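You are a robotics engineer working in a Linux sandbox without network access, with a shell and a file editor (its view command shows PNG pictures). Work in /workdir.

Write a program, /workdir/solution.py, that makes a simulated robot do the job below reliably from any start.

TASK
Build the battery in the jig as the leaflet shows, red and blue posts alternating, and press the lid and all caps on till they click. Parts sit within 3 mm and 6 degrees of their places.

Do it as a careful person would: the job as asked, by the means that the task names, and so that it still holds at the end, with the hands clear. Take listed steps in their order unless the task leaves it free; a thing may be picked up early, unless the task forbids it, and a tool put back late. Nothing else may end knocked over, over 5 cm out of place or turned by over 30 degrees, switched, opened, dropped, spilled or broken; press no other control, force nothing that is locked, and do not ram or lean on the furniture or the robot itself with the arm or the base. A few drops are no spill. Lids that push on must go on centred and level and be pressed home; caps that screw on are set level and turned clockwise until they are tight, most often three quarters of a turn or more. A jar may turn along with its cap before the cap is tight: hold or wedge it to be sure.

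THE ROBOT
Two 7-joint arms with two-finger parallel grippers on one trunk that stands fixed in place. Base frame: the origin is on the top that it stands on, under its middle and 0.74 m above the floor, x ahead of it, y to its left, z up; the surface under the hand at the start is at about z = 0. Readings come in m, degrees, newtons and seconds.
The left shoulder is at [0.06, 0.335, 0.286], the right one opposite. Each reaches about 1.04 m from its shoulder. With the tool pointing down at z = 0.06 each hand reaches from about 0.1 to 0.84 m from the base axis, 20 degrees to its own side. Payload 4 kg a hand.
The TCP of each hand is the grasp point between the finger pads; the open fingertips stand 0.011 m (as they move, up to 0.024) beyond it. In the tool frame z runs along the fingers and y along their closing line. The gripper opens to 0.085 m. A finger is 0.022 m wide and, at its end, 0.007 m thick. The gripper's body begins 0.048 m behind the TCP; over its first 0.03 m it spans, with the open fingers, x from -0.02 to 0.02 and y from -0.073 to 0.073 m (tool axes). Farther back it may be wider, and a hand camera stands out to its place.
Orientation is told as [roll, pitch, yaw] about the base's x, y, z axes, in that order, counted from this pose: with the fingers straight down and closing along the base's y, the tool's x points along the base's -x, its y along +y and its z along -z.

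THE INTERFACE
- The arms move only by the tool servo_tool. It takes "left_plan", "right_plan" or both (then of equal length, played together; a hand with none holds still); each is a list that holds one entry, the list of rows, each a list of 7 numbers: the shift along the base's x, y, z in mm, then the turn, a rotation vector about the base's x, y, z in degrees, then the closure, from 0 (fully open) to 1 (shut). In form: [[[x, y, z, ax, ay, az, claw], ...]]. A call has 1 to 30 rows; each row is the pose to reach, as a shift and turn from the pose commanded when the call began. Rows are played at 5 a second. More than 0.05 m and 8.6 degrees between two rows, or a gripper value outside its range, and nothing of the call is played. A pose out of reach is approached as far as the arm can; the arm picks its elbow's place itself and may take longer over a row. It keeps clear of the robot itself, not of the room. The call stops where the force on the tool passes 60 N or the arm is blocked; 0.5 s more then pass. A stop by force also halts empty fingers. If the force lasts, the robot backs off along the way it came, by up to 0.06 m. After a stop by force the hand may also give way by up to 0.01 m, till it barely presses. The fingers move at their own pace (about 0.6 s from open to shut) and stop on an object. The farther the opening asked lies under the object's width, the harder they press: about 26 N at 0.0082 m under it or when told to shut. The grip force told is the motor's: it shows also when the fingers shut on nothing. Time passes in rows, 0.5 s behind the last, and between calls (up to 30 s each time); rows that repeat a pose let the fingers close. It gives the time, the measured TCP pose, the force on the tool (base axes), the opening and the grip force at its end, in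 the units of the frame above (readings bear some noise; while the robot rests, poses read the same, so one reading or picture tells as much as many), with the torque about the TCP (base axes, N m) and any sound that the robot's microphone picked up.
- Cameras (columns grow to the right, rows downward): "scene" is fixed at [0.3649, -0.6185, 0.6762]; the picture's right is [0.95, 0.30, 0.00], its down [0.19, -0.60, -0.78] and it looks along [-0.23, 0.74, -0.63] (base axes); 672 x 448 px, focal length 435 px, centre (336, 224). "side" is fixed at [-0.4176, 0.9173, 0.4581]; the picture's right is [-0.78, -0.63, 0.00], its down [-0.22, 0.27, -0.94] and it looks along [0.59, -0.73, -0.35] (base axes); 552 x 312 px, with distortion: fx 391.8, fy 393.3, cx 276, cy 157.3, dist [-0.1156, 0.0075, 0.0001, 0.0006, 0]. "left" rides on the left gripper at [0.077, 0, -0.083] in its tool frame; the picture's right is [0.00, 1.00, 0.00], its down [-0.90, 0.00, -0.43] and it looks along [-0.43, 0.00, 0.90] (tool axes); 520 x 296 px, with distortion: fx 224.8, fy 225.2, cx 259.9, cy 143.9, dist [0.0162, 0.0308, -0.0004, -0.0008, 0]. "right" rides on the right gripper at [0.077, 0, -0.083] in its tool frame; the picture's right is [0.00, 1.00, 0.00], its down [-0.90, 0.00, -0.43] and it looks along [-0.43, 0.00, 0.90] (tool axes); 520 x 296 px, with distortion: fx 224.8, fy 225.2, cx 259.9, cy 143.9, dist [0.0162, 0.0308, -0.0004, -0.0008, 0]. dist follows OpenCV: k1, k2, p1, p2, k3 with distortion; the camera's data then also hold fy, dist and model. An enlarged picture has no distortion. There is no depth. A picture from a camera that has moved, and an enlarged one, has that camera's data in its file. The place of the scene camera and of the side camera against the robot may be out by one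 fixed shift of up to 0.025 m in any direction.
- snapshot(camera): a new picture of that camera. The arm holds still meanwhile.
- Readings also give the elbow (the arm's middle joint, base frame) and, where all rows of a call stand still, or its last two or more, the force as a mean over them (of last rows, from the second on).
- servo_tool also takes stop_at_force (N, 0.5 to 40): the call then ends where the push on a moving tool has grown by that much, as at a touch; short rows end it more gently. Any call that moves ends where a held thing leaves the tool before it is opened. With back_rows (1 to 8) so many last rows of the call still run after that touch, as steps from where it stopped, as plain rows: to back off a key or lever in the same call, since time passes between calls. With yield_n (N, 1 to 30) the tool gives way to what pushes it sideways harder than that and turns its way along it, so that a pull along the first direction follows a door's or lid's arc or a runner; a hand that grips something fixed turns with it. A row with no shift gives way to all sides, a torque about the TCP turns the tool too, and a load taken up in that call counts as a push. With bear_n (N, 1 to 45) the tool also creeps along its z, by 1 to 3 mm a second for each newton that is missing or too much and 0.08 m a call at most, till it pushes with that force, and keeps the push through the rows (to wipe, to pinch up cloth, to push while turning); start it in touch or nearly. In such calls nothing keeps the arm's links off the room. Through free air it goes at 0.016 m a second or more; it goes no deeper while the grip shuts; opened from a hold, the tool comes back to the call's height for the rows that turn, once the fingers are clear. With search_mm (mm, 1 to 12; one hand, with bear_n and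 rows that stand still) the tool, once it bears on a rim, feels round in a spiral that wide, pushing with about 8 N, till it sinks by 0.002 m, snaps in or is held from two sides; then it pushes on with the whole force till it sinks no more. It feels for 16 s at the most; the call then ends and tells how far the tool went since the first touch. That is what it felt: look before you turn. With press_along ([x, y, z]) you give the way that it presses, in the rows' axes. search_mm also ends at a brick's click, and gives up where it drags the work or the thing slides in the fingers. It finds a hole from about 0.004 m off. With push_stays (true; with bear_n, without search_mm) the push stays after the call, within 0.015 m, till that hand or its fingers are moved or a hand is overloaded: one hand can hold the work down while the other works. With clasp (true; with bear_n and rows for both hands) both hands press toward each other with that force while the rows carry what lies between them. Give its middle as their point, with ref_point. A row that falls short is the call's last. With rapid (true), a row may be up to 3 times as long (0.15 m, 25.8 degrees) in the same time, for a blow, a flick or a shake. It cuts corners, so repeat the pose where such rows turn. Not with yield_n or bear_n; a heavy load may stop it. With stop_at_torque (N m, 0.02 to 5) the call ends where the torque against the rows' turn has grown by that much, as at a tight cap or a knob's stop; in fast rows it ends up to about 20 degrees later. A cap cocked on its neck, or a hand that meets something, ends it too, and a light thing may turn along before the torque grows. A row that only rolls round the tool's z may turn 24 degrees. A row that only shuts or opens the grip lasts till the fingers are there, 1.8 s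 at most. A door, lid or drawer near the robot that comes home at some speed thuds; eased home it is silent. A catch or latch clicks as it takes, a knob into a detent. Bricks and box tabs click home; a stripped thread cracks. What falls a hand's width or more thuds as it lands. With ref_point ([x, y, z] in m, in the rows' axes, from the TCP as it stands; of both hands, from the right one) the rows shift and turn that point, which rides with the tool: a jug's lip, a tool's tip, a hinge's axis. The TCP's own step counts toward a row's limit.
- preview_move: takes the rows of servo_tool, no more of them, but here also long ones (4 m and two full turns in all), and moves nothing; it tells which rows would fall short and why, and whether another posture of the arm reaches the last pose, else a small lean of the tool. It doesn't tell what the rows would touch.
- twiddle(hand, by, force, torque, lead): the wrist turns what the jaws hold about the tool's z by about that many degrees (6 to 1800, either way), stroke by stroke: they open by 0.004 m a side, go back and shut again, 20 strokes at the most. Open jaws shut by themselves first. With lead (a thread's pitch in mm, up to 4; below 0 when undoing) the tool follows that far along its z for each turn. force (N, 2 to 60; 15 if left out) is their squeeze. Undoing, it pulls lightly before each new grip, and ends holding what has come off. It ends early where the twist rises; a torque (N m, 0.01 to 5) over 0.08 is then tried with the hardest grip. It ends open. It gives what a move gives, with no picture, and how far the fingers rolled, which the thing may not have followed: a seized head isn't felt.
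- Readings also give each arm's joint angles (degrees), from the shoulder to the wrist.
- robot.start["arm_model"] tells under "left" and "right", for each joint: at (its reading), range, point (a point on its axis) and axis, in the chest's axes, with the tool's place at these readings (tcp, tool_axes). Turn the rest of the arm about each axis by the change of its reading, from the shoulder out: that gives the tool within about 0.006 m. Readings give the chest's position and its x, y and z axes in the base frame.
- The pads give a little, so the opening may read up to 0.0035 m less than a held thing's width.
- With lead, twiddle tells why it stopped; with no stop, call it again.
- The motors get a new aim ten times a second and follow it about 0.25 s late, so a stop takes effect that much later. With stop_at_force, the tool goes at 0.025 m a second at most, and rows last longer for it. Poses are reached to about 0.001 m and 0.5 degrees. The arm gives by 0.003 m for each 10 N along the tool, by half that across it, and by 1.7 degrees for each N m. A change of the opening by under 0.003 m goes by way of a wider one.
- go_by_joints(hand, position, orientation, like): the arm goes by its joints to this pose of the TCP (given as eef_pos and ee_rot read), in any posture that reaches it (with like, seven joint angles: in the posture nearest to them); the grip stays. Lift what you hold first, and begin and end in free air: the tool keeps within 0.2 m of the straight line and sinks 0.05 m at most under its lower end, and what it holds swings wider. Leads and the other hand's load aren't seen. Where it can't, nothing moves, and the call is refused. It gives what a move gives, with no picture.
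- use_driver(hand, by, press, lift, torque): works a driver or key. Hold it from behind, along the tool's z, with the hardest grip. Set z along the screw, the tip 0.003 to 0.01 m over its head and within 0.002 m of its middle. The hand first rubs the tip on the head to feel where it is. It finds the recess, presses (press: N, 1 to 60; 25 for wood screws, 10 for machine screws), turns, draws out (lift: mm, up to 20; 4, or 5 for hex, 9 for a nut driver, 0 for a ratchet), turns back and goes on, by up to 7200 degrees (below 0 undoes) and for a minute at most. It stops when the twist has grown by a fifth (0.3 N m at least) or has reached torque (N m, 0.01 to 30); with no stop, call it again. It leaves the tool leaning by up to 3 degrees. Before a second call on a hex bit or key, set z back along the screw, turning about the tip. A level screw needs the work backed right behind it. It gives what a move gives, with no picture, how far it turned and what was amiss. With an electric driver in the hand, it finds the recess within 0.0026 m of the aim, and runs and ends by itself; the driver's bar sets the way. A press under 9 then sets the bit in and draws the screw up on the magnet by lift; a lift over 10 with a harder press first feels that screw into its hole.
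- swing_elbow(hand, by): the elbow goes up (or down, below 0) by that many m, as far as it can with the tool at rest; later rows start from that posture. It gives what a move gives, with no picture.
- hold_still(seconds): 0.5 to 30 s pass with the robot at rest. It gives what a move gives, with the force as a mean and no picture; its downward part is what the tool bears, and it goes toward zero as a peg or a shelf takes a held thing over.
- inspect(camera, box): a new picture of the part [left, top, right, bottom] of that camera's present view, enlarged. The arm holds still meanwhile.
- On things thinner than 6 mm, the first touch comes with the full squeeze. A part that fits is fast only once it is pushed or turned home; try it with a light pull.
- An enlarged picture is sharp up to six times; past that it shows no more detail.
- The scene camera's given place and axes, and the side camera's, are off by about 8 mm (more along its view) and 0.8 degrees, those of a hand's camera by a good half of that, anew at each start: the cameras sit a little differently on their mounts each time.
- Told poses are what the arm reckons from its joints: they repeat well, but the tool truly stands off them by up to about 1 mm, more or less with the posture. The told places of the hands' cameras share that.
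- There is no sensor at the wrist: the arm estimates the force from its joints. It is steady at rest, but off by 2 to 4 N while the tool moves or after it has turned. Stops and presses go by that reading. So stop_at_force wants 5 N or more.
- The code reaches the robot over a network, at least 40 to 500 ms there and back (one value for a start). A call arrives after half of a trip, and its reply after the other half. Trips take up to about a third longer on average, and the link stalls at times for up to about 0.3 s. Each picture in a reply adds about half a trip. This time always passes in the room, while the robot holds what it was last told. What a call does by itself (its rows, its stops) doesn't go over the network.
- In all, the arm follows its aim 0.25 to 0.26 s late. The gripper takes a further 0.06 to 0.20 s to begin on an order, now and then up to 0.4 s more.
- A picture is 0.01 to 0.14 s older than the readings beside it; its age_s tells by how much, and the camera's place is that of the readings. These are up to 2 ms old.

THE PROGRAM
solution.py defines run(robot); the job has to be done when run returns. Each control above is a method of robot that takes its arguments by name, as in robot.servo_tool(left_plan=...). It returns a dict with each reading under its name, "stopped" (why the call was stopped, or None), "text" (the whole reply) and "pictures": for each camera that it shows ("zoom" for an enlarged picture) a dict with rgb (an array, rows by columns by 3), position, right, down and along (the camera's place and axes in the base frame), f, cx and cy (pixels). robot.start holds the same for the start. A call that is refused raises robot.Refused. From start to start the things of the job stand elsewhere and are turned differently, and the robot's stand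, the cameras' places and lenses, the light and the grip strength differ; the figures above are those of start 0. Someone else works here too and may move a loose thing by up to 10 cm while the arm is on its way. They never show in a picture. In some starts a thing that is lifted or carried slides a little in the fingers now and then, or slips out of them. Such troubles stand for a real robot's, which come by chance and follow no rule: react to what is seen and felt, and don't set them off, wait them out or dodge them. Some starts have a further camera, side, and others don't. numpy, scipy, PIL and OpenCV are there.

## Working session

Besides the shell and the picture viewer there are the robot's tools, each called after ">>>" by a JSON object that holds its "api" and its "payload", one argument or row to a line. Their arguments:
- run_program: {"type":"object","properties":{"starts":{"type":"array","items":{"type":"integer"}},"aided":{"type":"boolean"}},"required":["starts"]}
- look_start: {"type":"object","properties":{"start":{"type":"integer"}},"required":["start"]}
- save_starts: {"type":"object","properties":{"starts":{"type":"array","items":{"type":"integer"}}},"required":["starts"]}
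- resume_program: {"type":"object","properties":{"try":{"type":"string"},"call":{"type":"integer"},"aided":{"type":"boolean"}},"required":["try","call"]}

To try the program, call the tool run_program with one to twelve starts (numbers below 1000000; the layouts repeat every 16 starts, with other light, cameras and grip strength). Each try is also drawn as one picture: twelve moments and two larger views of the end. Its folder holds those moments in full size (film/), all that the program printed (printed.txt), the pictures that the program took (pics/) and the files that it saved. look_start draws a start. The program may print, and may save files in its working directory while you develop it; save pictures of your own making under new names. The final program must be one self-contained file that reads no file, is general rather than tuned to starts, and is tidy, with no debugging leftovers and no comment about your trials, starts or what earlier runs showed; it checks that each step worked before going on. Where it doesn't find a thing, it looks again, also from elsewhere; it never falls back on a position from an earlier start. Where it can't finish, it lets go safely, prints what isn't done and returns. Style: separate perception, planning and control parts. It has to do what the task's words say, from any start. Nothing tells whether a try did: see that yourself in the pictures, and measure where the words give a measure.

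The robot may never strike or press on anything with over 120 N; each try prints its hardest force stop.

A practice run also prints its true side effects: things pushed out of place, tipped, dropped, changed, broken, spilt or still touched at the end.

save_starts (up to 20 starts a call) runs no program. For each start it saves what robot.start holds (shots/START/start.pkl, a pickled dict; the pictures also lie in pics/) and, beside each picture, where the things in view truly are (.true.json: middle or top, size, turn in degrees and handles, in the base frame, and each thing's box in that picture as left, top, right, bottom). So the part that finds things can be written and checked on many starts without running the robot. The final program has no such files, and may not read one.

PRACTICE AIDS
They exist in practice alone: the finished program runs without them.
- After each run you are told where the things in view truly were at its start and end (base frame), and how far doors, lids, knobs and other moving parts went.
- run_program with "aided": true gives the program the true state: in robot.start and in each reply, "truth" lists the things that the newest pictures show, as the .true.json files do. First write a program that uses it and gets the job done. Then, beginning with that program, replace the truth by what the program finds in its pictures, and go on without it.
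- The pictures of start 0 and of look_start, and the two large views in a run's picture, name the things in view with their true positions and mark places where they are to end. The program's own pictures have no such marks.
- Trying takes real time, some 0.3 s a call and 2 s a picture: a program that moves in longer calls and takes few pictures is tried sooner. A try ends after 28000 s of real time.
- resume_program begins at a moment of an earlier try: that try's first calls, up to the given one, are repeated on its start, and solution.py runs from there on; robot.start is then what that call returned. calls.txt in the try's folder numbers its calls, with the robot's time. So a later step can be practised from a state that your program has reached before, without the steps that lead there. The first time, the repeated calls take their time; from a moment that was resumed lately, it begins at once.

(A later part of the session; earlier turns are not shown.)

>>> {"api": "run_program", "payload": {
  "starts": [76,77,78,79,80,81,82,83,84,85,86,87]
}}

```text
start 76: the program ran to its end; ended at 1187 s after 549 calls; force stops 0; side effects: none; picture: runs/032_start76/film.png
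truly, at the start (base frame, m): plate group middle [0.17, 0.21, 0.05], turned -90.0 degrees; plate group middle [0.17, 0.162, 0.05], turned -90.0 degrees; plate group middle [0.17, 0.114, 0.05], turned -90.0 degrees; plate group middle [0.17, 0.066, 0.05], turned -90.0 degrees; plate group middle [0.17, 0.018, 0.05], turned -90.0 degrees; plate group middle [0.17, -0.03, 0.05], turned -90.0 degrees; cell link middle [0.244, -0.375, 0.019], turned 46.0 degrees; cell link middle [0.198, -0.503, 0.005], turned 46.0 degrees; cell link middle [0.168, -0.32, 0.008], turned -171.0 degrees; cell link middle [-0.001, -0.573, 0.005], turned 135.0 degrees; cell link middle [0.357, -0.267, 0.005], turned 175.0 degrees; battery lid middle [0.338, -0.509, 0.02], turned -175.0 degrees; vent cap middle [0.094, -0.22, 0.011], turned 147.0 degrees; vent cap middle [0.039, -0.196, 0.011], turned 107.0 degrees; vent cap middle [0.019, -0.674, 0.011], turned 125.0 degrees; vent cap middle [0.124, -0.73, 0.011], turned -98.0 degrees
truly, at the end (base frame, m): plate group middle [0.199, -0.261, 0.055], turned 90.0 degrees; plate group middle [0.2, -0.212, 0.055], turned 90.0 degrees; plate group middle [0.2, -0.163, 0.055], turned 90.0 degrees; plate group middle [0.2, -0.236, 0.055], turned -90.0 degrees; plate group middle [0.2, -0.187, 0.055], turned -90.0 degrees; plate group middle [0.2, -0.139, 0.055], turned -91.0 degrees; cell link middle [0.222, -0.249, 0.091], turned 89.0 degrees; cell link middle [0.179, -0.175, 0.091], turned -90.0 degrees; cell link middle [0.178, -0.225, 0.091], turned 90.0 degrees; cell link middle [0.223, -0.199, 0.091], turned -91.0 degrees; cell link middle [0.223, -0.151, 0.091], turned -91.0 degrees; battery lid middle [0.2, -0.2, 0.097], turned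 -90.0 degrees; vent cap middle [0.206, -0.237, 0.118], turned 86.0 degrees; vent cap middle [0.206, -0.261, 0.118], turned -146.0 degrees; vent cap middle [0.206, -0.188, 0.118], turned -156.0 degrees; vent cap middle [0.206, -0.163, 0.118], turned 20.0 degrees
cell link 4-5: a cell link is not where it was
cell link 4-5: a cell link has slipped out of the fingers
cell link 4-5: a cell link has slipped out of the fingers
vent cap of cell 2: a vent cap has slipped out of the fingers
The battery is built.

start 77: the program ran to its end; ended at 906 s after 441 calls; force stops 0; side effects: none; picture: runs/032_start77/film.png
truly, at the start (base frame, m): plate group middle [0.17, 0.31, 0.05], turned -90.0 degrees; plate group middle [0.17, 0.262, 0.05], turned -90.0 degrees; plate group middle [0.17, 0.214, 0.05], turned -90.0 degrees; plate group middle [0.17, 0.166, 0.05], turned -90.0 degrees; plate group middle [0.17, 0.118, 0.05], turned -90.0 degrees; plate group middle [0.17, 0.07, 0.05], turned -90.0 degrees; cell link middle [0.295, -0.335, 0.005], turned 68.0 degrees; cell link middle [0.078, -0.14, 0.005], turned 63.0 degrees; cell link middle [0.219, 0.019, 0.01], turned -45.0 degrees; cell link middle [0.022, -0.145, 0.005], turned -113.0 degrees; cell link middle [0.302, 0.06, 0.005], turned -51.0 degrees; battery lid middle [0.392, -0.447, 0.02], turned 19.0 degrees; vent cap middle [0.237, -0.362, 0.011], turned -156.0 degrees; vent cap middle [0.022, -0.4, 0.011], turned -32.0 degrees; vent cap middle [0.267, -0.469, 0.011], turned 129.0 degrees; vent cap middle [0.12, -0.197, 0.011], turned 14.0 degrees
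truly, at the end (base frame, m): plate group middle [0.201, -0.161, 0.055], turned 90.0 degrees; plate group middle [0.201, -0.113, 0.055], turned 90.0 degrees; plate group middle [0.201, -0.064, 0.055], turned 90.0 degrees; plate group middle [0.201, -0.137, 0.055], turned -90.0 degrees; plate group middle [0.201, -0.039, 0.055], turned -90.0 degrees; cell link middle [0.223, -0.101, 0.091], turned 90.0 degrees; cell link middle [0.178, -0.076, 0.091], turned 90.0 degrees; cell link middle [0.223, -0.149, 0.091], turned -89.0 degrees; battery lid middle [0.2, -0.1, 0.097], turned -90.0 degrees; vent cap middle [0.206, -0.039, 0.118], turned -149.0 degrees; vent cap middle [0.206, -0.137, 0.118], turned 24.0 degrees; vent cap middle [0.206, -0.161, 0.118], turned 163.0 degrees; vent cap middle [0.206, -0.112, 0.118], turned -143.0 degrees; vent cap middle [0.206, -0.063, 0.118], turned 22.0 degrees; vent cap middle [0.206, -0.088, 0.118], turned 121.0 degrees; red terminal cover middle [0.17, -0.039, 0.115], turned -29.0 degrees
The battery is built.

start 78: the program ran to its end; ended at 1263 s after 569 calls; force stops 0; side effects: none; picture: runs/032_start78/film.png
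truly, at the start (base frame, m): plate group middle [0.17, 0.31, 0.05], turned -90.0 degrees; plate group middle [0.17, 0.262, 0.05], turned -90.0 degrees; plate group middle [0.17, 0.214, 0.05], turned -90.0 degrees; plate group middle [0.17, 0.166, 0.05], turned -90.0 degrees; plate group middle [0.17, 0.118, 0.05], turned -90.0 degrees; plate group middle [0.17, 0.07, 0.05], turned -90.0 degrees; cell link middle [0.307, -0.257, 0.013], turned 157.0 degrees; cell link middle [0.133, -0.066, 0.013], turned -90.0 degrees; cell link middle [0.368, -0.478, 0.005], turned 136.0 degrees; cell link middle [0.033, -0.086, 0.005], turned 55.0 degrees; cell link middle [0.086, -0.585, 0.005], turned -17.0 degrees; battery lid middle [0.269, -0.419, 0.02], turned -90.0 degrees; vent cap middle [0.302, -0.151, 0.011], turned -57.0 degrees; vent cap middle [0.086, -0.063, 0.011], turned 21.0 degrees; vent cap middle [0.018, -0.221, 0.011], turned -60.0 degrees; vent cap middle [0.157, -0.219, 0.009], turned -3.0 degrees
truly, at the end (base frame, m): plate group middle [0.201, -0.162, 0.055], turned 90.0 degrees; plate group middle [0.201, -0.112, 0.055], turned 90.0 degrees; plate group middle [0.2, -0.063, 0.055], turned 90.0 degrees; plate group middle [0.201, -0.137, 0.055], turned -90.0 degrees; plate group middle [0.201, -0.087, 0.055], turned -90.0 degrees; plate group middle [0.2, -0.039, 0.055], turned -90.0 degrees; cell link middle [0.224, -0.1, 0.091], turned 91.0 degrees; cell link middle [0.178, -0.126, 0.091], turned 90.0 degrees; cell link middle [0.223, -0.051, 0.091], turned -90.0 degrees; cell link middle [0.223, -0.149, 0.091], turned 90.0 degrees; cell link middle [0.178, -0.075, 0.091], turned 91.0 degrees; battery lid middle [0.2, -0.101, 0.097], turned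 -90.0 degrees; vent cap middle [0.206, -0.064, 0.118], turned -109.0 degrees; vent cap middle [0.206, -0.137, 0.118], turned -129.0 degrees; vent cap middle [0.206, -0.113, 0.118], turned -88.0 degrees; vent cap middle [0.206, -0.162, 0.118], turned -29.0 degrees
plate group in cell 4: a plate group has slipped out of the fingers
plate group in cell 6: the part came down on something
cell link 4-5: a cell link is not where it was
vent cap of cell 5: a vent cap has gone
vent cap of cell 6: a vent cap has slipped out of the fingers
The battery is built.

start 79: the program ran to its end; ended at 1074 s after 486 calls; force stops 0; side effects: none; picture: runs/032_start79/film.png
truly, at the start (base frame, m): plate group middle [0.17, 0.21, 0.05], turned -90.0 degrees; plate group middle [0.17, 0.162, 0.05], turned -90.0 degrees; plate group middle [0.17, 0.114, 0.05], turned -90.0 degrees; plate group middle [0.17, 0.066, 0.05], turned -90.0 degrees; plate group middle [0.17, 0.018, 0.05], turned -90.0 degrees; plate group middle [0.17, -0.03, 0.05], turned -90.0 degrees; cell link middle [0.295, -0.075, 0.005], turned -63.0 degrees; cell link middle [0.359, -0.356, 0.005], turned -142.0 degrees; cell link middle [0.317, -0.258, 0.005], turned 42.0 degrees; cell link middle [0.024, -0.185, 0.005], turned -3.0 degrees; cell link middle [0.07, -0.126, 0.005], turned -156.0 degrees; battery lid middle [0.24, -0.516, 0.02], turned 102.0 degrees; vent cap middle [0.031, -0.611, 0.011], turned -172.0 degrees; vent cap middle [0.146, -0.417, 0.014], turned 73.0 degrees; vent cap middle [0.211, -0.721, 0.011], turned 19.0 degrees; vent cap middle [0.354, -0.526, 0.011], turned -106.0 degrees
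truly, at the end (base frame, m): plate group middle [0.2, -0.261, 0.055], turned 90.0 degrees; plate group middle [0.2, -0.212, 0.055], turned 90.0 degrees; plate group middle [0.2, -0.163, 0.055], turned 90.0 degrees; plate group middle [0.201, -0.236, 0.055], turned -90.0 degrees; plate group middle [0.201, -0.187, 0.055], turned -90.0 degrees; cell link middle [0.178, -0.224, 0.091], turned -90.0 degrees; cell link middle [0.223, -0.2, 0.091], turned 90.0 degrees; cell link middle [0.223, -0.249, 0.091], turned 90.0 degrees; cell link middle [0.223, -0.151, 0.091], turned -90.0 degrees; battery lid middle [0.2, -0.2, 0.097], turned -90.0 degrees; vent cap middle [0.206, -0.212, 0.118], turned -74.0 degrees; vent cap middle [0.206, -0.261, 0.118], turned -102.0 degrees; vent cap middle [0.207, -0.163, 0.118], turned 86.0 degrees; vent cap middle [0.207, -0.139, 0.118], turned -76.0 degrees; vent cap middle [0.207, -0.188, 0.118], turned 94.0 degrees; vent cap middle [0.206, -0.237, 0.118], turned 21.0 degrees
The battery is built.

start 80: the program ran to its end; ended at 1438 s after 593 calls; force stops 0; side effects: none; picture: runs/032_start80/film.png
truly, at the start (base frame, m): plate group middle [0.17, 0.61, 0.05], turned -90.0 degrees; plate group middle [0.17, 0.562, 0.05], turned -90.0 degrees; plate group middle [0.17, 0.514, 0.05], turned -90.0 degrees; plate group middle [0.17, 0.466, 0.05], turned -90.0 degrees; plate group middle [0.17, 0.418, 0.05], turned -90.0 degrees; plate group middle [0.17, 0.37, 0.05], turned -90.0 degrees; cell link middle [0.304, 0.122, 0.005], turned 37.0 degrees; cell link middle [0.307, -0.021, 0.005], turned -125.0 degrees; cell link middle [0.047, 0.212, 0.005], turned -150.0 degrees; cell link middle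 [0.05, 0.097, 0.005], turned -166.0 degrees; cell link middle [0.166, 0.032, 0.017], turned 108.0 degrees; battery lid middle [0.314, -0.179, 0.02], turned -76.0 degrees; vent cap middle [0.008, 0.154, 0.011], turned 88.0 degrees; vent cap middle [0.161, -0.302, 0.011], turned 94.0 degrees; vent cap middle [0.366, 0.043, 0.011], turned 80.0 degrees; vent cap middle [0.114, 0.133, 0.011], turned 164.0 degrees
truly, at the end (base frame, m): plate group middle [0.201, 0.261, 0.055], turned -89.0 degrees; plate group middle [0.201, 0.213, 0.055], turned -90.0 degrees; plate group middle [0.2, 0.164, 0.055], turned -90.0 degrees; plate group middle [0.2, 0.238, 0.055], turned 90.0 degrees; plate group middle [0.2, 0.139, 0.055], turned 90.0 degrees; plate group middle [0.2, 0.188, 0.055], turned 91.0 degrees; cell link middle [0.222, 0.25, 0.091], turned 91.0 degrees; cell link middle [0.222, 0.201, 0.091], turned 90.0 degrees; cell link middle [0.177, 0.176, 0.091], turned 90.0 degrees; battery lid middle [0.2, 0.201, 0.097], turned -90.0 degrees; vent cap middle [0.206, 0.237, 0.118], turned 61.0 degrees; vent cap middle [0.206, 0.139, 0.118], turned -38.0 degrees; vent cap middle [0.206, 0.164, 0.118], turned 170.0 degrees; vent cap middle [0.206, 0.213, 0.118], turned 103.0 degrees; vent cap middle [0.206, 0.188, 0.118], turned 49.0 degrees; vent cap middle [0.206, 0.262, 0.118], turned -141.0 degrees
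plate group in cell 3: a plate group has slipped out of the fingers
plate group in cell 4: a plate group has slipped out of the fingers
plate group in cell 6: a plate group is not where it was
cell link 4-5: a cell link has gone
The battery is built.

start 81: the program ran to its end; ended at 1337 s after 556 calls; force stops 0; side effects: none; picture: runs/032_start81/film.png
truly, at the start (base frame, m): plate group middle [0.17, 0.41, 0.05], turned -90.0 degrees; plate group middle [0.17, 0.362, 0.05], turned -90.0 degrees; plate group middle [0.17, 0.314, 0.05], turned -90.0 degrees; plate group middle [0.17, 0.266, 0.05], turned -90.0 degrees; plate group middle [0.17, 0.218, 0.05], turned -90.0 degrees; plate group middle [0.17, 0.17, 0.05], turned -90.0 degrees; cell link middle [0.286, -0.135, 0.012], turned -90.0 degrees; cell link middle [0.169, -0.219, 0.005], turned -176.0 degrees; cell link middle [0.479, -0.245, 0.005], turned 63.0 degrees; cell link middle [0.197, -0.311, 0.005], turned 133.0 degrees; cell link middle [0.058, -0.093, 0.005], turned 15.0 degrees; battery lid middle [0.27, -0.335, 0.02], turned -90.0 degrees; vent cap middle [0.163, -0.132, 0.014], turned -86.0 degrees; vent cap middle [0.112, -0.235, 0.011], turned -117.0 degrees; vent cap middle [0.031, -0.463, 0.011], turned 153.0 degrees; vent cap middle [0.197, -0.255, 0.011], turned 175.0 degrees
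truly, at the end (base frame, m): plate group middle [0.2, 0.036, 0.055], turned 90.0 degrees; plate group middle [0.2, -0.012, 0.055], turned 90.0 degrees; plate group middle [0.199, -0.062, 0.055], turned 90.0 degrees; plate group middle [0.2, -0.038, 0.055], turned -90.0 degrees; plate group middle [0.2, 0.012, 0.055], turned -90.0 degrees; plate group middle [0.199, 0.061, 0.055], turned -90.0 degrees; cell link middle [0.222, 0.0, 0.091], turned 91.0 degrees; cell link middle [0.178, -0.025, 0.091], turned 91.0 degrees; cell link middle [0.222, 0.048, 0.091], turned 90.0 degrees; cell link middle [0.221, -0.049, 0.091], turned 90.0 degrees; cell link middle [0.177, 0.024, 0.091], turned 91.0 degrees; battery lid middle [0.199, -0.001, 0.097], turned -90.0 degrees; vent cap middle [0.205, -0.062, 0.118], turned -48.0 degrees; vent cap middle [0.205, -0.013, 0.118], turned -103.0 degrees; vent cap middle [0.205, -0.038, 0.118], turned -30.0 degrees; vent cap middle [0.205, 0.06, 0.118], turned -174.0 degrees
lid: a lid is not where it was
The battery is built.

start 82: the program crashed; ended at 1161 s after 399 calls; force stops 0; side effects: none; picture: runs/032_start82/film.png
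truly, at the start (base frame, m): plate group middle [0.17, 0.56, 0.05], turned -90.0 degrees; plate group middle [0.17, 0.512, 0.05], turned -90.0 degrees; plate group middle [0.17, 0.464, 0.05], turned -90.0 degrees; plate group middle [0.17, 0.416, 0.05], turned -90.0 degrees; plate group middle [0.17, 0.368, 0.05], turned -90.0 degrees; plate group middle [0.17, 0.32, 0.05], turned -90.0 degrees; cell link middle [0.09, 0.103, 0.005], turned 57.0 degrees; cell link middle [0.008, -0.261, 0.005], turned 2.0 degrees; cell link middle [0.223, 0.03, 0.005], turned 164.0 degrees; cell link middle [0.31, -0.283, 0.005], turned -173.0 degrees; cell link middle [0.058, 0.245, 0.005], turned 164.0 degrees; battery lid middle [0.289, -0.154, 0.02], turned -87.0 degrees; vent cap middle [0.201, -0.13, 0.009], turned -89.0 degrees; vent cap middle [0.128, 0.003, 0.017], turned -15.0 degrees; vent cap middle [0.098, 0.046, 0.011], turned -139.0 degrees; vent cap middle [0.313, 0.114, 0.011], turned 100.0 degrees
truly, at the end (base frame, m): plate group middle [0.201, 0.211, 0.055], turned -90.0 degrees; plate group middle [0.201, 0.163, 0.055], turned -90.0 degrees; plate group middle [0.2, 0.113, 0.055], turned -90.0 degrees; plate group middle [0.2, 0.187, 0.055], turned 90.0 degrees; plate group middle [0.2, 0.138, 0.055], turned 90.0 degrees; plate group middle [0.199, 0.088, 0.055], turned 90.0 degrees; cell link middle [0.222, 0.15, 0.091], turned 90.0 degrees; cell link middle [0.008, -0.261, 0.005], turned 2.0 degrees; cell link middle [0.222, 0.1, 0.091], turned 90.0 degrees; cell link middle [0.222, 0.199, 0.091], turned -90.0 degrees; cell link middle [0.266, 0.03, 0.005], turned -22.0 degrees; battery lid middle [0.289, -0.154, 0.02], turned -87.0 degrees; vent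 cap middle [0.201, -0.13, 0.009], turned -89.0 degrees; vent cap middle [0.128, 0.003, 0.017], turned -15.0 degrees; vent cap middle [0.098, 0.046, 0.011], turned -139.0 degrees; vent cap middle [0.313, 0.114, 0.011], turned 100.0 degrees
ut of the fingers
Traceback (most recent call last):
  File "solution.py", line 2303, in run
    _run(_Rec(robot))
    ~~~~^^^^^^^^^^^^^
  File "solution.py", line 2182, in run
    Fitter(pilot, scout, bench, empty[0]).fill()
    ~~~~~~~~~~~~~~~~~~~~~~~~~~~~~~~~~~~~~~~~~~^^
  File "solution.py", line 2225, in new
    t = time.process_time(); r = old(*a, **k); m = show(r, *a, **k)
                                 ~~~^^^^^^^^^
  File "solution.py", line 2022, in fill
    if not any(self.attempt(self.advance) for _ in range(self.STEPS)):
           ~~~^^^^^^^^^^^^^^^^^^^^^^^^^^^^^^^^^^^^^^^^^^^^^^^^^^^^^^^
  File "solution.py", line 2022, in <genexpr>
    if not any(self.attempt(self.advance) for _ in range(self.STEPS)):
               ~~~~~~~~~~~~^^^^^^^^^^^^^^
  File "solution.py", line 2027, in attempt
    return step(*arguments)
  File "solution.py", line 2260, in new
    return old(*a, **k)
  File "solution.py", line 2039, in advance
    self.scout.search(self.kind)
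    ~~~~~~~~~~~~~~~~~^^^^^^^^^^^
  File "solution.py", line 1961, in search
    self.look_for(self.missing.pop())
    ~~~~~~~~~~~~~^^^^^^^^^^^^^^^^^^^^
  File "solution.py", line 1950, in look_for
    self.collect(target.views)
    ~~~~~~~~~~~~^^^^^^^^^^^^^^
  File "solution.py", line 1930, in collect
    self.track_leaflet(views)
    ~~~~~~~~~~~~~~~~~~^^^^^^^
  File "solution.py", line 1923, in track_leaflet
    stayed = best_fit(LEAFLET.shape, [leaflet.pose], views, screens, 2 * MM, freedom=ON_BENCH)
  File "solution.py", line 2225, in new
    t = time.process_time(); r = old(*a, **k); m = show(r, *a, **k)
                                 ~~~^^^^^^^^^
  File "solution.py", line 811, in best_fit
    return max((fit(shape, pose, views, boxes, reach, backdrop=backdrop, **options) for pose in poses),
  File "solution.py", line 811, in <genexpr>
    return max((fit(shape, pose, views, boxes, reach, backdrop=backdrop, **options) for pose in poses),
                ~~~^^^^^^^^^^^^^^^^^^^^^^^^^^^^^^^^^^^^^^^^^^^^^^^^^^^^^^^^^^^^^^^^
  File "solution.py", line 785, in fit
    slope, miss, scale, weight = map(np.concatenate, (slopes, misses, scales, weights))
    ^^^^^^^^^^^^^^^^^^^^^^^^^^
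ValueError: need at least one array to concatenate

start 83: the program ran to its end; ended at 1278 s after 577 calls; force stops 0; side effects: none; picture: runs/032_start83/film.png
truly, at the start (base frame, m): plate group middle [0.17, 0.31, 0.05], turned -90.0 degrees; plate group middle [0.17, 0.262, 0.05], turned -90.0 degrees; plate group middle [0.17, 0.214, 0.05], turned -90.0 degrees; plate group middle [0.17, 0.166, 0.05], turned -90.0 degrees; plate group middle [0.17, 0.118, 0.05], turned -90.0 degrees; plate group middle [0.17, 0.07, 0.05], turned -90.0 degrees; cell link middle [0.016, -0.223, 0.005], turned 172.0 degrees; cell link middle [0.154, 0.031, 0.005], turned 1.0 degrees; cell link middle [0.255, -0.581, 0.005], turned -89.0 degrees; cell link middle [0.289, 0.054, 0.005], turned 147.0 degrees; cell link middle [0.101, -0.086, 0.005], turned 72.0 degrees; battery lid middle [0.371, -0.459, 0.02], turned -177.0 degrees; vent cap middle [0.179, -0.304, 0.017], turned -3.0 degrees; vent cap middle [0.086, -0.193, 0.011], turned -81.0 degrees; vent cap middle [0.019, -0.566, 0.011], turned -28.0 degrees; vent cap middle [0.09, -0.152, 0.011], turned -127.0 degrees
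truly, at the end (base frame, m): plate group middle [0.201, -0.161, 0.055], turned 90.0 degrees; plate group middle [0.2, -0.112, 0.055], turned 90.0 degrees; plate group middle [0.201, -0.063, 0.055], turned 90.0 degrees; plate group middle [0.201, -0.137, 0.055], turned -90.0 degrees; plate group middle [0.2, -0.088, 0.055], turned -90.0 degrees; plate group middle [0.201, -0.039, 0.055], turned -90.0 degrees; cell link middle [0.223, -0.1, 0.091], turned 90.0 degrees; cell link middle [0.223, -0.052, 0.091], turned 90.0 degrees; cell link middle [0.178, -0.125, 0.091], turned 89.0 degrees; battery lid middle [0.2, -0.1, 0.097], turned -90.0 degrees; vent cap middle [0.206, -0.112, 0.118], turned -76.0 degrees; vent cap middle [0.206, -0.063, 0.118], turned -59.0 degrees; vent cap middle [0.206, -0.088, 0.118], turned 129.0 degrees; vent cap middle [0.421, 0.081, 0.012], turned -104.0 degrees; vent cap middle [0.206, -0.137, 0.118], turned -180.0 degrees; vent cap middle [0.206, -0.039, 0.118], turned -155.0 degrees
plate group in cell 1: a plate group has slipped out of the fingers
plate group in cell 1: a plate group has slipped out of the fingers
cell link 4-5: a cell link was held badly and has been set down
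vent cap of cell 6: a vent cap has slipped out of the fingers
Stopped: no hand gets at a vent cap.
Not done: vent cap of cell 6, red terminal cap, blue terminal cap.

start 84: the program ran to its end; ended at 1983 s after 925 calls; force stops 0; side effects: none; picture: runs/032_start84/film.png
truly, at the start (base frame, m): plate group middle [0.17, 0.61, 0.05], turned -90.0 degrees; plate group middle [0.17, 0.562, 0.05], turned -90.0 degrees; plate group middle [0.17, 0.514, 0.05], turned -90.0 degrees; plate group middle [0.17, 0.466, 0.05], turned -90.0 degrees; plate group middle [0.17, 0.418, 0.05], turned -90.0 degrees; plate group middle [0.17, 0.37, 0.05], turned -90.0 degrees; cell link middle [0.306, 0.303, 0.005], turned 109.0 degrees; cell link middle [0.008, 0.177, 0.005], turned 62.0 degrees; cell link middle [0.343, 0.15, 0.005], turned 76.0 degrees; cell link middle [0.289, -0.125, 0.005], turned -169.0 degrees; cell link middle [0.354, -0.006, 0.005], turned -161.0 degrees; battery lid middle [0.395, -0.127, 0.02], turned 93.0 degrees; vent cap middle [0.144, 0.099, 0.019], turned -171.0 degrees; vent cap middle [0.223, 0.027, 0.017], turned 159.0 degrees; vent cap middle [0.286, -0.173, 0.011], turned 119.0 degrees; vent cap middle [0.06, 0.213, 0.011], turned 159.0 degrees
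truly, at the end (base frame, m): plate group middle [0.2, 0.261, 0.055], turned -90.0 degrees; plate group middle [0.2, 0.213, 0.055], turned -90.0 degrees; plate group middle [0.199, 0.163, 0.055], turned -90.0 degrees; plate group middle [0.199, 0.139, 0.055], turned 90.0 degrees; plate group middle [0.2, 0.237, 0.055], turned 90.0 degrees; plate group middle [0.2, 0.188, 0.055], turned 90.0 degrees; cell link middle [0.178, 0.176, 0.091], turned 90.0 degrees; cell link middle [0.222, 0.152, 0.091], turned -90.0 degrees; cell link middle [0.222, 0.25, 0.091], turned 90.0 degrees; cell link middle [0.178, 0.226, 0.091], turned 89.0 degrees; cell link middle [0.222, 0.201, 0.091], turned -90.0 degrees; battery lid middle [0.358, 0.09, 0.022], turned -155.0 degrees; vent cap middle [0.144, 0.099, 0.019], turned -171.0 degrees; vent cap middle [0.223, 0.027, 0.017], turned 159.0 degrees; vent cap middle [0.286, -0.173, 0.011], turned 119.0 degrees; vent cap middle [0.06, 0.213, 0.011], turned 159.0 degrees
plate group in cell 1: a plate group has slipped out of the fingers
plate group in cell 2: a plate group has slipped out of the fingers
plate group in cell 6: a plate group has slipped out of the fingers
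cell link 3-4: a cell link is not where it was
lid: a lid has slipped out of the fingers
Stopped: no lid is to be seen.
Not done: lid, vent cap of cell 1, vent cap of cell 2, vent cap of cell 3, vent cap of cell 4, vent cap of cell 5, vent cap of cell 6, red terminal cap, blue terminal cap.

start 85: the program ran to its end; ended at 1218 s after 545 calls; force stops 0; side effects: none; picture: runs/032_start85/film.png
truly, at the start (base frame, m): plate group middle [0.17, 0.31, 0.05], turned -90.0 degrees; plate group middle [0.17, 0.262, 0.05], turned -90.0 degrees; plate group middle [0.17, 0.214, 0.05], turned -90.0 degrees; plate group middle [0.17, 0.166, 0.05], turned -90.0 degrees; plate group middle [0.17, 0.118, 0.05], turned -90.0 degrees; plate group middle [0.17, 0.07, 0.05], turned -90.0 degrees; cell link middle [0.272, -0.439, 0.005], turned 88.0 degrees; cell link middle [0.065, -0.154, 0.005], turned -82.0 degrees; cell link middle [0.037, -0.587, 0.005], turned -106.0 degrees; cell link middle [0.217, -0.469, 0.005], turned -54.0 degrees; cell link middle [0.225, -0.353, 0.005], turned 59.0 degrees; battery lid middle [0.408, -0.42, 0.02], turned 88.0 degrees; vent cap middle [0.072, -0.019, 0.011], turned 26.0 degrees; vent cap middle [0.33, -0.192, 0.011], turned -107.0 degrees; vent cap middle [0.335, -0.148, 0.011], turned -19.0 degrees; vent cap middle [0.389, -0.277, 0.011], turned 56.0 degrees
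truly, at the end (base frame, m): plate group middle [0.2, -0.16, 0.055], turned 90.0 degrees; plate group middle [0.201, -0.112, 0.055], turned 90.0 degrees; plate group middle [0.2, -0.063, 0.055], turned 90.0 degrees; plate group middle [0.2, -0.136, 0.055], turned -90.0 degrees; plate group middle [0.2, -0.087, 0.055], turned -90.0 degrees; plate group middle [0.2, -0.038, 0.055], turned -90.0 degrees; cell link middle [0.222, -0.098, 0.091], turned -90.0 degrees; cell link middle [0.178, -0.074, 0.091], turned 90.0 degrees; cell link middle [0.223, -0.051, 0.091], turned 90.0 degrees; battery lid middle [0.2, -0.099, 0.097], turned -90.0 degrees; vent cap middle [0.207, -0.161, 0.118], turned 6.0 degrees; vent cap middle [0.206, -0.087, 0.118], turned -117.0 degrees; vent cap middle [0.206, -0.063, 0.118], turned 10.0 degrees; vent cap middle [0.206, -0.038, 0.118], turned 107.0 degrees; vent cap middle [0.206, -0.112, 0.118], turned -124.0 degrees; vent cap middle [0.206, -0.136, 0.118], turned -31.0 degrees
vent cap of cell 6: a vent cap has been slid out of a corner
vent cap of cell 6: a vent cap has been slid out of a corner
vent cap of cell 6: a vent cap has been slid out of a corner
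red terminal cap: a red terminal cap has been slid out of a corner
The battery is built.

start 86: the program ran to its end; ended at 1091 s after 528 calls; force stops 0; side effects: none; picture: runs/032_start86/film.png
truly, at the start (base frame, m): plate group middle [0.17, 0.21, 0.05], turned -90.0 degrees; plate group middle [0.17, 0.162, 0.05], turned -90.0 degrees; plate group middle [0.17, 0.114, 0.05], turned -90.0 degrees; plate group middle [0.17, 0.066, 0.05], turned -90.0 degrees; plate group middle [0.17, 0.018, 0.05], turned -90.0 degrees; plate group middle [0.17, -0.03, 0.05], turned -90.0 degrees; cell link middle [0.32, -0.31, 0.005], turned 168.0 degrees; cell link middle [0.164, -0.426, 0.005], turned 155.0 degrees; cell link middle [0.074, -0.141, 0.005], turned -59.0 degrees; cell link middle [0.317, -0.199, 0.005], turned -122.0 degrees; cell link middle [0.042, -0.246, 0.005], turned -94.0 degrees; battery lid middle [0.334, -0.56, 0.02], turned -68.0 degrees; vent cap middle [0.026, -0.171, 0.011], turned 165.0 degrees; vent cap middle [0.203, -0.631, 0.011], turned 95.0 degrees; vent cap middle [0.139, -0.684, 0.011], turned -153.0 degrees; vent cap middle [0.028, -0.627, 0.011], turned 14.0 degrees
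truly, at the end (base frame, m): plate group middle [0.201, -0.262, 0.055], turned 90.0 degrees; plate group middle [0.2, -0.213, 0.055], turned 90.0 degrees; plate group middle [0.2, -0.164, 0.055], turned 90.0 degrees; plate group middle [0.201, -0.237, 0.055], turned -89.0 degrees; plate group middle [0.201, -0.188, 0.055], turned -90.0 degrees; plate group middle [0.2, -0.139, 0.055], turned -90.0 degrees; cell link middle [0.223, -0.201, 0.091], turned 90.0 degrees; cell link middle [0.223, -0.249, 0.091], turned -90.0 degrees; cell link middle [0.179, -0.176, 0.091], turned -90.0 degrees; battery lid middle [0.201, -0.2, 0.097], turned -90.0 degrees; vent cap middle [0.206, -0.164, 0.118], turned 87.0 degrees; vent cap middle [0.207, -0.213, 0.118], turned 94.0 degrees; vent cap middle [0.207, -0.262, 0.118], turned -125.0 degrees; vent cap middle [0.207, -0.237, 0.118], turned 85.0 degrees; red terminal cover middle [0.17, -0.139, 0.115], turned -119.0 degrees; blue terminal cover middle [0.171, -0.262, 0.115], turned -32.0 degrees
plate group in cell 2: a plate group has slipped out of the fingers
plate group in cell 6: the part came down on something
vent cap of cell 6: a vent cap has gone
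The battery is built.

start 87: the program ran to its end; ended at 1059 s after 524 calls; force stops 0; side effects: none; picture: runs/032_start87/film.png
truly, at the start (base frame, m): plate group middle [0.17, 0.21, 0.05], turned -90.0 degrees; plate group middle [0.17, 0.162, 0.05], turned -90.0 degrees; plate group middle [0.17, 0.114, 0.05], turned -90.0 degrees; plate group middle [0.17, 0.066, 0.05], turned -90.0 degrees; plate group middle [0.17, 0.018, 0.05], turned -90.0 degrees; plate group middle [0.17, -0.03, 0.05], turned -90.0 degrees; cell link middle [0.19, -0.576, 0.005], turned 109.0 degrees; cell link middle [0.116, -0.094, 0.01], turned -57.0 degrees; cell link middle [0.315, -0.28, 0.005], turned -79.0 degrees; cell link middle [0.052, -0.183, 0.005], turned -2.0 degrees; cell link middle [0.202, -0.49, 0.005], turned -90.0 degrees; battery lid middle [0.275, -0.522, 0.02], turned -88.0 degrees; vent cap middle [0.048, -0.691, 0.011], turned -89.0 degrees; vent cap middle [0.102, -0.416, 0.011], turned -148.0 degrees; vent cap middle [0.436, -0.515, 0.011], turned -85.0 degrees; vent cap middle [0.245, -0.663, 0.011], turned 84.0 degrees
truly, at the end (base frame, m): plate group middle [0.2, -0.261, 0.055], turned 90.0 degrees; plate group middle [0.2, -0.213, 0.055], turned 90.0 degrees; plate group middle [0.2, -0.164, 0.055], turned 90.0 degrees; plate group middle [0.201, -0.237, 0.055], turned -90.0 degrees; plate group middle [0.2, -0.188, 0.055], turned -90.0 degrees; plate group middle [0.2, -0.139, 0.055], turned -90.0 degrees; cell link middle [0.178, -0.225, 0.091], turned -89.0 degrees; cell link middle [0.222, -0.2, 0.091], turned -91.0 degrees; cell link middle [0.224, -0.249, 0.091], turned 89.0 degrees; cell link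 middle [0.222, -0.152, 0.091], turned 90.0 degrees; cell link middle [0.178, -0.175, 0.091], turned 90.0 degrees; battery lid middle [0.2, -0.2, 0.097], turned -90.0 degrees; vent cap middle [0.206, -0.163, 0.118], turned 6.0 degrees; vent cap middle [0.206, -0.188, 0.118], turned 48.0 degrees; vent cap middle [0.206, -0.139, 0.118], turned -36.0 degrees; vent cap middle [0.206, -0.261, 0.118], turned 58.0 degrees
cell link 5-6: a cell link has slipped out of the fingers
vent cap of cell 1: a vent cap has slipped out of the fingers
vent cap of cell 5: a vent cap is not where it was
The battery is built.
```

```bash
cd /workdir; for s in 82 83 84; do echo == $s; grep -v "^ \|^Trace\|^Value" runs/032_start$s/log.txt | tail -n 400 | awk '/slipped/{n=NR} {l[NR]=$0} END{for(i=n-8;i<=n+14&&i<=NR;i++)print l[i]}' | cut -c1-200; done
```

```text
== 82
1135s #390 take right cell link [382.1 -304.6 5.0 yaw -44.4 tilt 180.0] w 16 lean 0 in tool [ 0.   0.  20.8]
1142s #392   swing_elbow right [28.1, 27.6, 31.3, 128.4, -27.8, 30.6, -19.5]
1142s #392 go right [382.8 -304.6 75.7 yaw -44.2 tilt 179.8] q [ 28  28  31 128 -28  31 -20] 
1142s #393   refit  cell link sup 0.90 [382.0 -303.0 5.2 yaw -44.5 tilt 179.9] moved [-0.1  1.5  0.2] [-0.   0.1  0.1] 
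1148s #395 set_fingers 0.0 -> 16.0 F [-0.2, -0.2, -0.1] 
1151s #396 advance cell link 2-3
1151s #396 put right seat [177.5 174.1 90.0 yaw 90.0 tilt 180.0] lean 0
1160s #398   reply [0.1915, 0.1532, 0.1556] F [2.1, -1.3, 0.0] w 0.0 stopped in row 14 (right hand): the held thing left the tool; the commanded pose is now the measured one
1161s #399 __init__ TROUBLE a cell link has slipped out of the fingers 
1161s #399 advance cell link 2-3
1161s #399 Traceback (most recent call last):

== 83
1113s #499 go right [289.4 -728.3 350.1 yaw 150.1 tilt 179.9] q [ -39   22   33   74  -12   87 -139] 
1125s #502   swing_elbow left [94.7, 50.6, -13.6, 81.0, 32.4, 69.4, 35.4]
1125s #502 go left [62.7 -163.9 72.6 yaw -157.4 tilt 154.8] q [ 95  51 -14  81  32  69  35] 
1125s #503   refit  vent cap sup 0.87 [89.4 -152.2 10.9 yaw 127.5 tilt 179.8] moved [-1.7 -0.1 -0.1] [ 0.1  0.  -0.1] 
1130s #505 set_fingers 0.0 -> 17.6 F [1.4, 0.5, -0.1] 
1132s #506 advance vent cap of cell 6
1132s #506 put left bench [300.0 193.5 13.0 yaw 180.0 tilt 90.0] lean 65
1142s #508   reply [0.2126, 0.1669, 0.1202] F [-0.9, 1.3, -0.4] w 0.0 stopped in row 10 (left hand): the held thing left the tool; the commanded pose is now the measured one
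1143s #509 __init__ TROUBLE a vent cap has slipped out of the fingers 
1143s #509 advance vent cap of cell 6
1147s #511   swing_elbow left [106.4, 23.5, 27.5, 95.5, 14.8, 68.8, -106.8]
1147s #511 go left [203.8 -64.6 250.0 yaw 20.4 tilt 155.1] q [ 106   24   28   96   15   69 -107] 
1153s #514   swing_elbow left [57.8, 23.7, 30.4, 95.9, 0.7, 85.2, -149.2]
1153s #514 go left [342.7 179.4 250.0 yaw 121.7 tilt 155.0] q [  58   24   30   96    1   85 -149] 
1164s #518   swing_elbow left [50.6, 23.4, -16.3, 94.8, 1.4, 86.0, 48.0]
1170s #520   swing_elbow left [55.4, 25.3, -28.5, 94.2, -0.5, 85.4, 150.3]
1170s #520 go left [94.0 11.6 250.0 yaw 126.0 tilt 154.7] q [ 55  25 -28  94   0  85 150] 
1173s #522 go left [94.6 -7.5 359.8 yaw 156.2 tilt 155.2] q [ 50  17 -24  84 -12  97 129] 
1175s #524 go left [230.7 35.6 360.5 yaw -179.9 tilt 154.9] q [ 35  16 -13  84 -15  98 133] 
1178s #526 go left [335.0 130.0 360.1 yaw -156.1 tilt 155.0] q [ 18  16  -3  84 -17  99 135] 
1180s #528 go left [392.5 259.5 359.8 yaw -132.1 tilt 154.8] q [  1  15   6  84 -19  99 138] 
1182s #530 go left [392.7 400.2 360.0 yaw -108.0 tilt 155.1] q [-14  15  19  85 -21 100 141] 
1184s #532 go left [335.7 530.5 360.0 yaw -84.1 tilt 155.0] q [-31  16  28  85 -22 101 143] 
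== 84
1302s #563   swing_elbow left [-36.7, 22.2, 36.6, 74.3, -12.9, 87.6, -138.3]
1302s #563 go left [290.3 728.8 350.1 yaw -149.9 tilt 179.9] q [ -37   22   37   74  -13   88 -138] 
1307s #564 go right [388.0 -127.0 102.9 yaw -87.5 tilt 180.0] q [  49   28   24  115  -17   40 -102] 
1307s #565   refit  lid sup 0.99 [395.9 -126.8 -0.3 yaw -177.5 tilt 0.2] moved [ 1.6  0.2 -0.3] [ 0.   0.2 -0.2] 
1311s #567 set_fingers 0.0 -> 28.0 F [1.0, -0.1, 1.3] 
1313s #568 advance lid
1313s #568 put right seat [199.2 201.2 77.4 yaw -0.1 tilt 0.0] lean 0
1321s #570   reply [0.2091, 0.1208, 0.1983] F [-1.2, 0.9, -1.2] w 0.0 stopped in row 12 (right hand): the held thing left the tool; the commanded pose is now the measured one
1322s #571 __init__ TROUBLE a lid has slipped out of the fingers 
1322s #571 advance lid
1324s #572 go right [294.2 18.0 250.0 yaw 25.7 tilt 180.0] q [ 52  18  -6  95   2  66 -32] 
1328s #574 go right [103.6 87.8 249.5 yaw -65.9 tilt 179.8] q [  88   18    5   95   -2   66 -148] 
1341s #578   swing_elbow right [87.8, 32.5, -17.8, 74.3, 9.9, 74.8, 142.5]
1341s #578 go right [-12.5 184.4 250.3 yaw -112.0 tilt 179.8] q [ 88  32 -18  74  10  75 142] 
1341s #579 find_marked lid [] 
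1341s #579 find_marked lid [] 
1344s #580 go right [237.9 159.0 250.0 yaw -140.0 tilt 179.8] q [ 65  32  -8  74   4  74 147] 
1349s #582 go right [271.6 252.0 159.3 yaw 100.1 tilt 155.4] q [ 69  37  11  88 -34  40  62] 
1352s #584 go right [104.1 87.9 250.8 yaw 173.9 tilt 179.8] q [85 18  1 95 -1 66 91] 
1356s #586 go right [115.0 186.9 160.3 yaw 113.9 tilt 154.9] q [ 76  27   3 108 -36  30  68] 
1358s #588 go right [271.7 252.9 159.7 yaw 100.3 tilt 155.3] q [ 70  37  11  88 -35  40  63] 
1360s #590 go right [237.3 158.5 160.3 yaw 159.7 tilt 154.9] q [ 53  40  -5  82 -23  65 114] 
1369s #594   swing_elbow right [-43.5, 20.8, 25.5, 74.3, -8.7, 86.7, 124.5]
```

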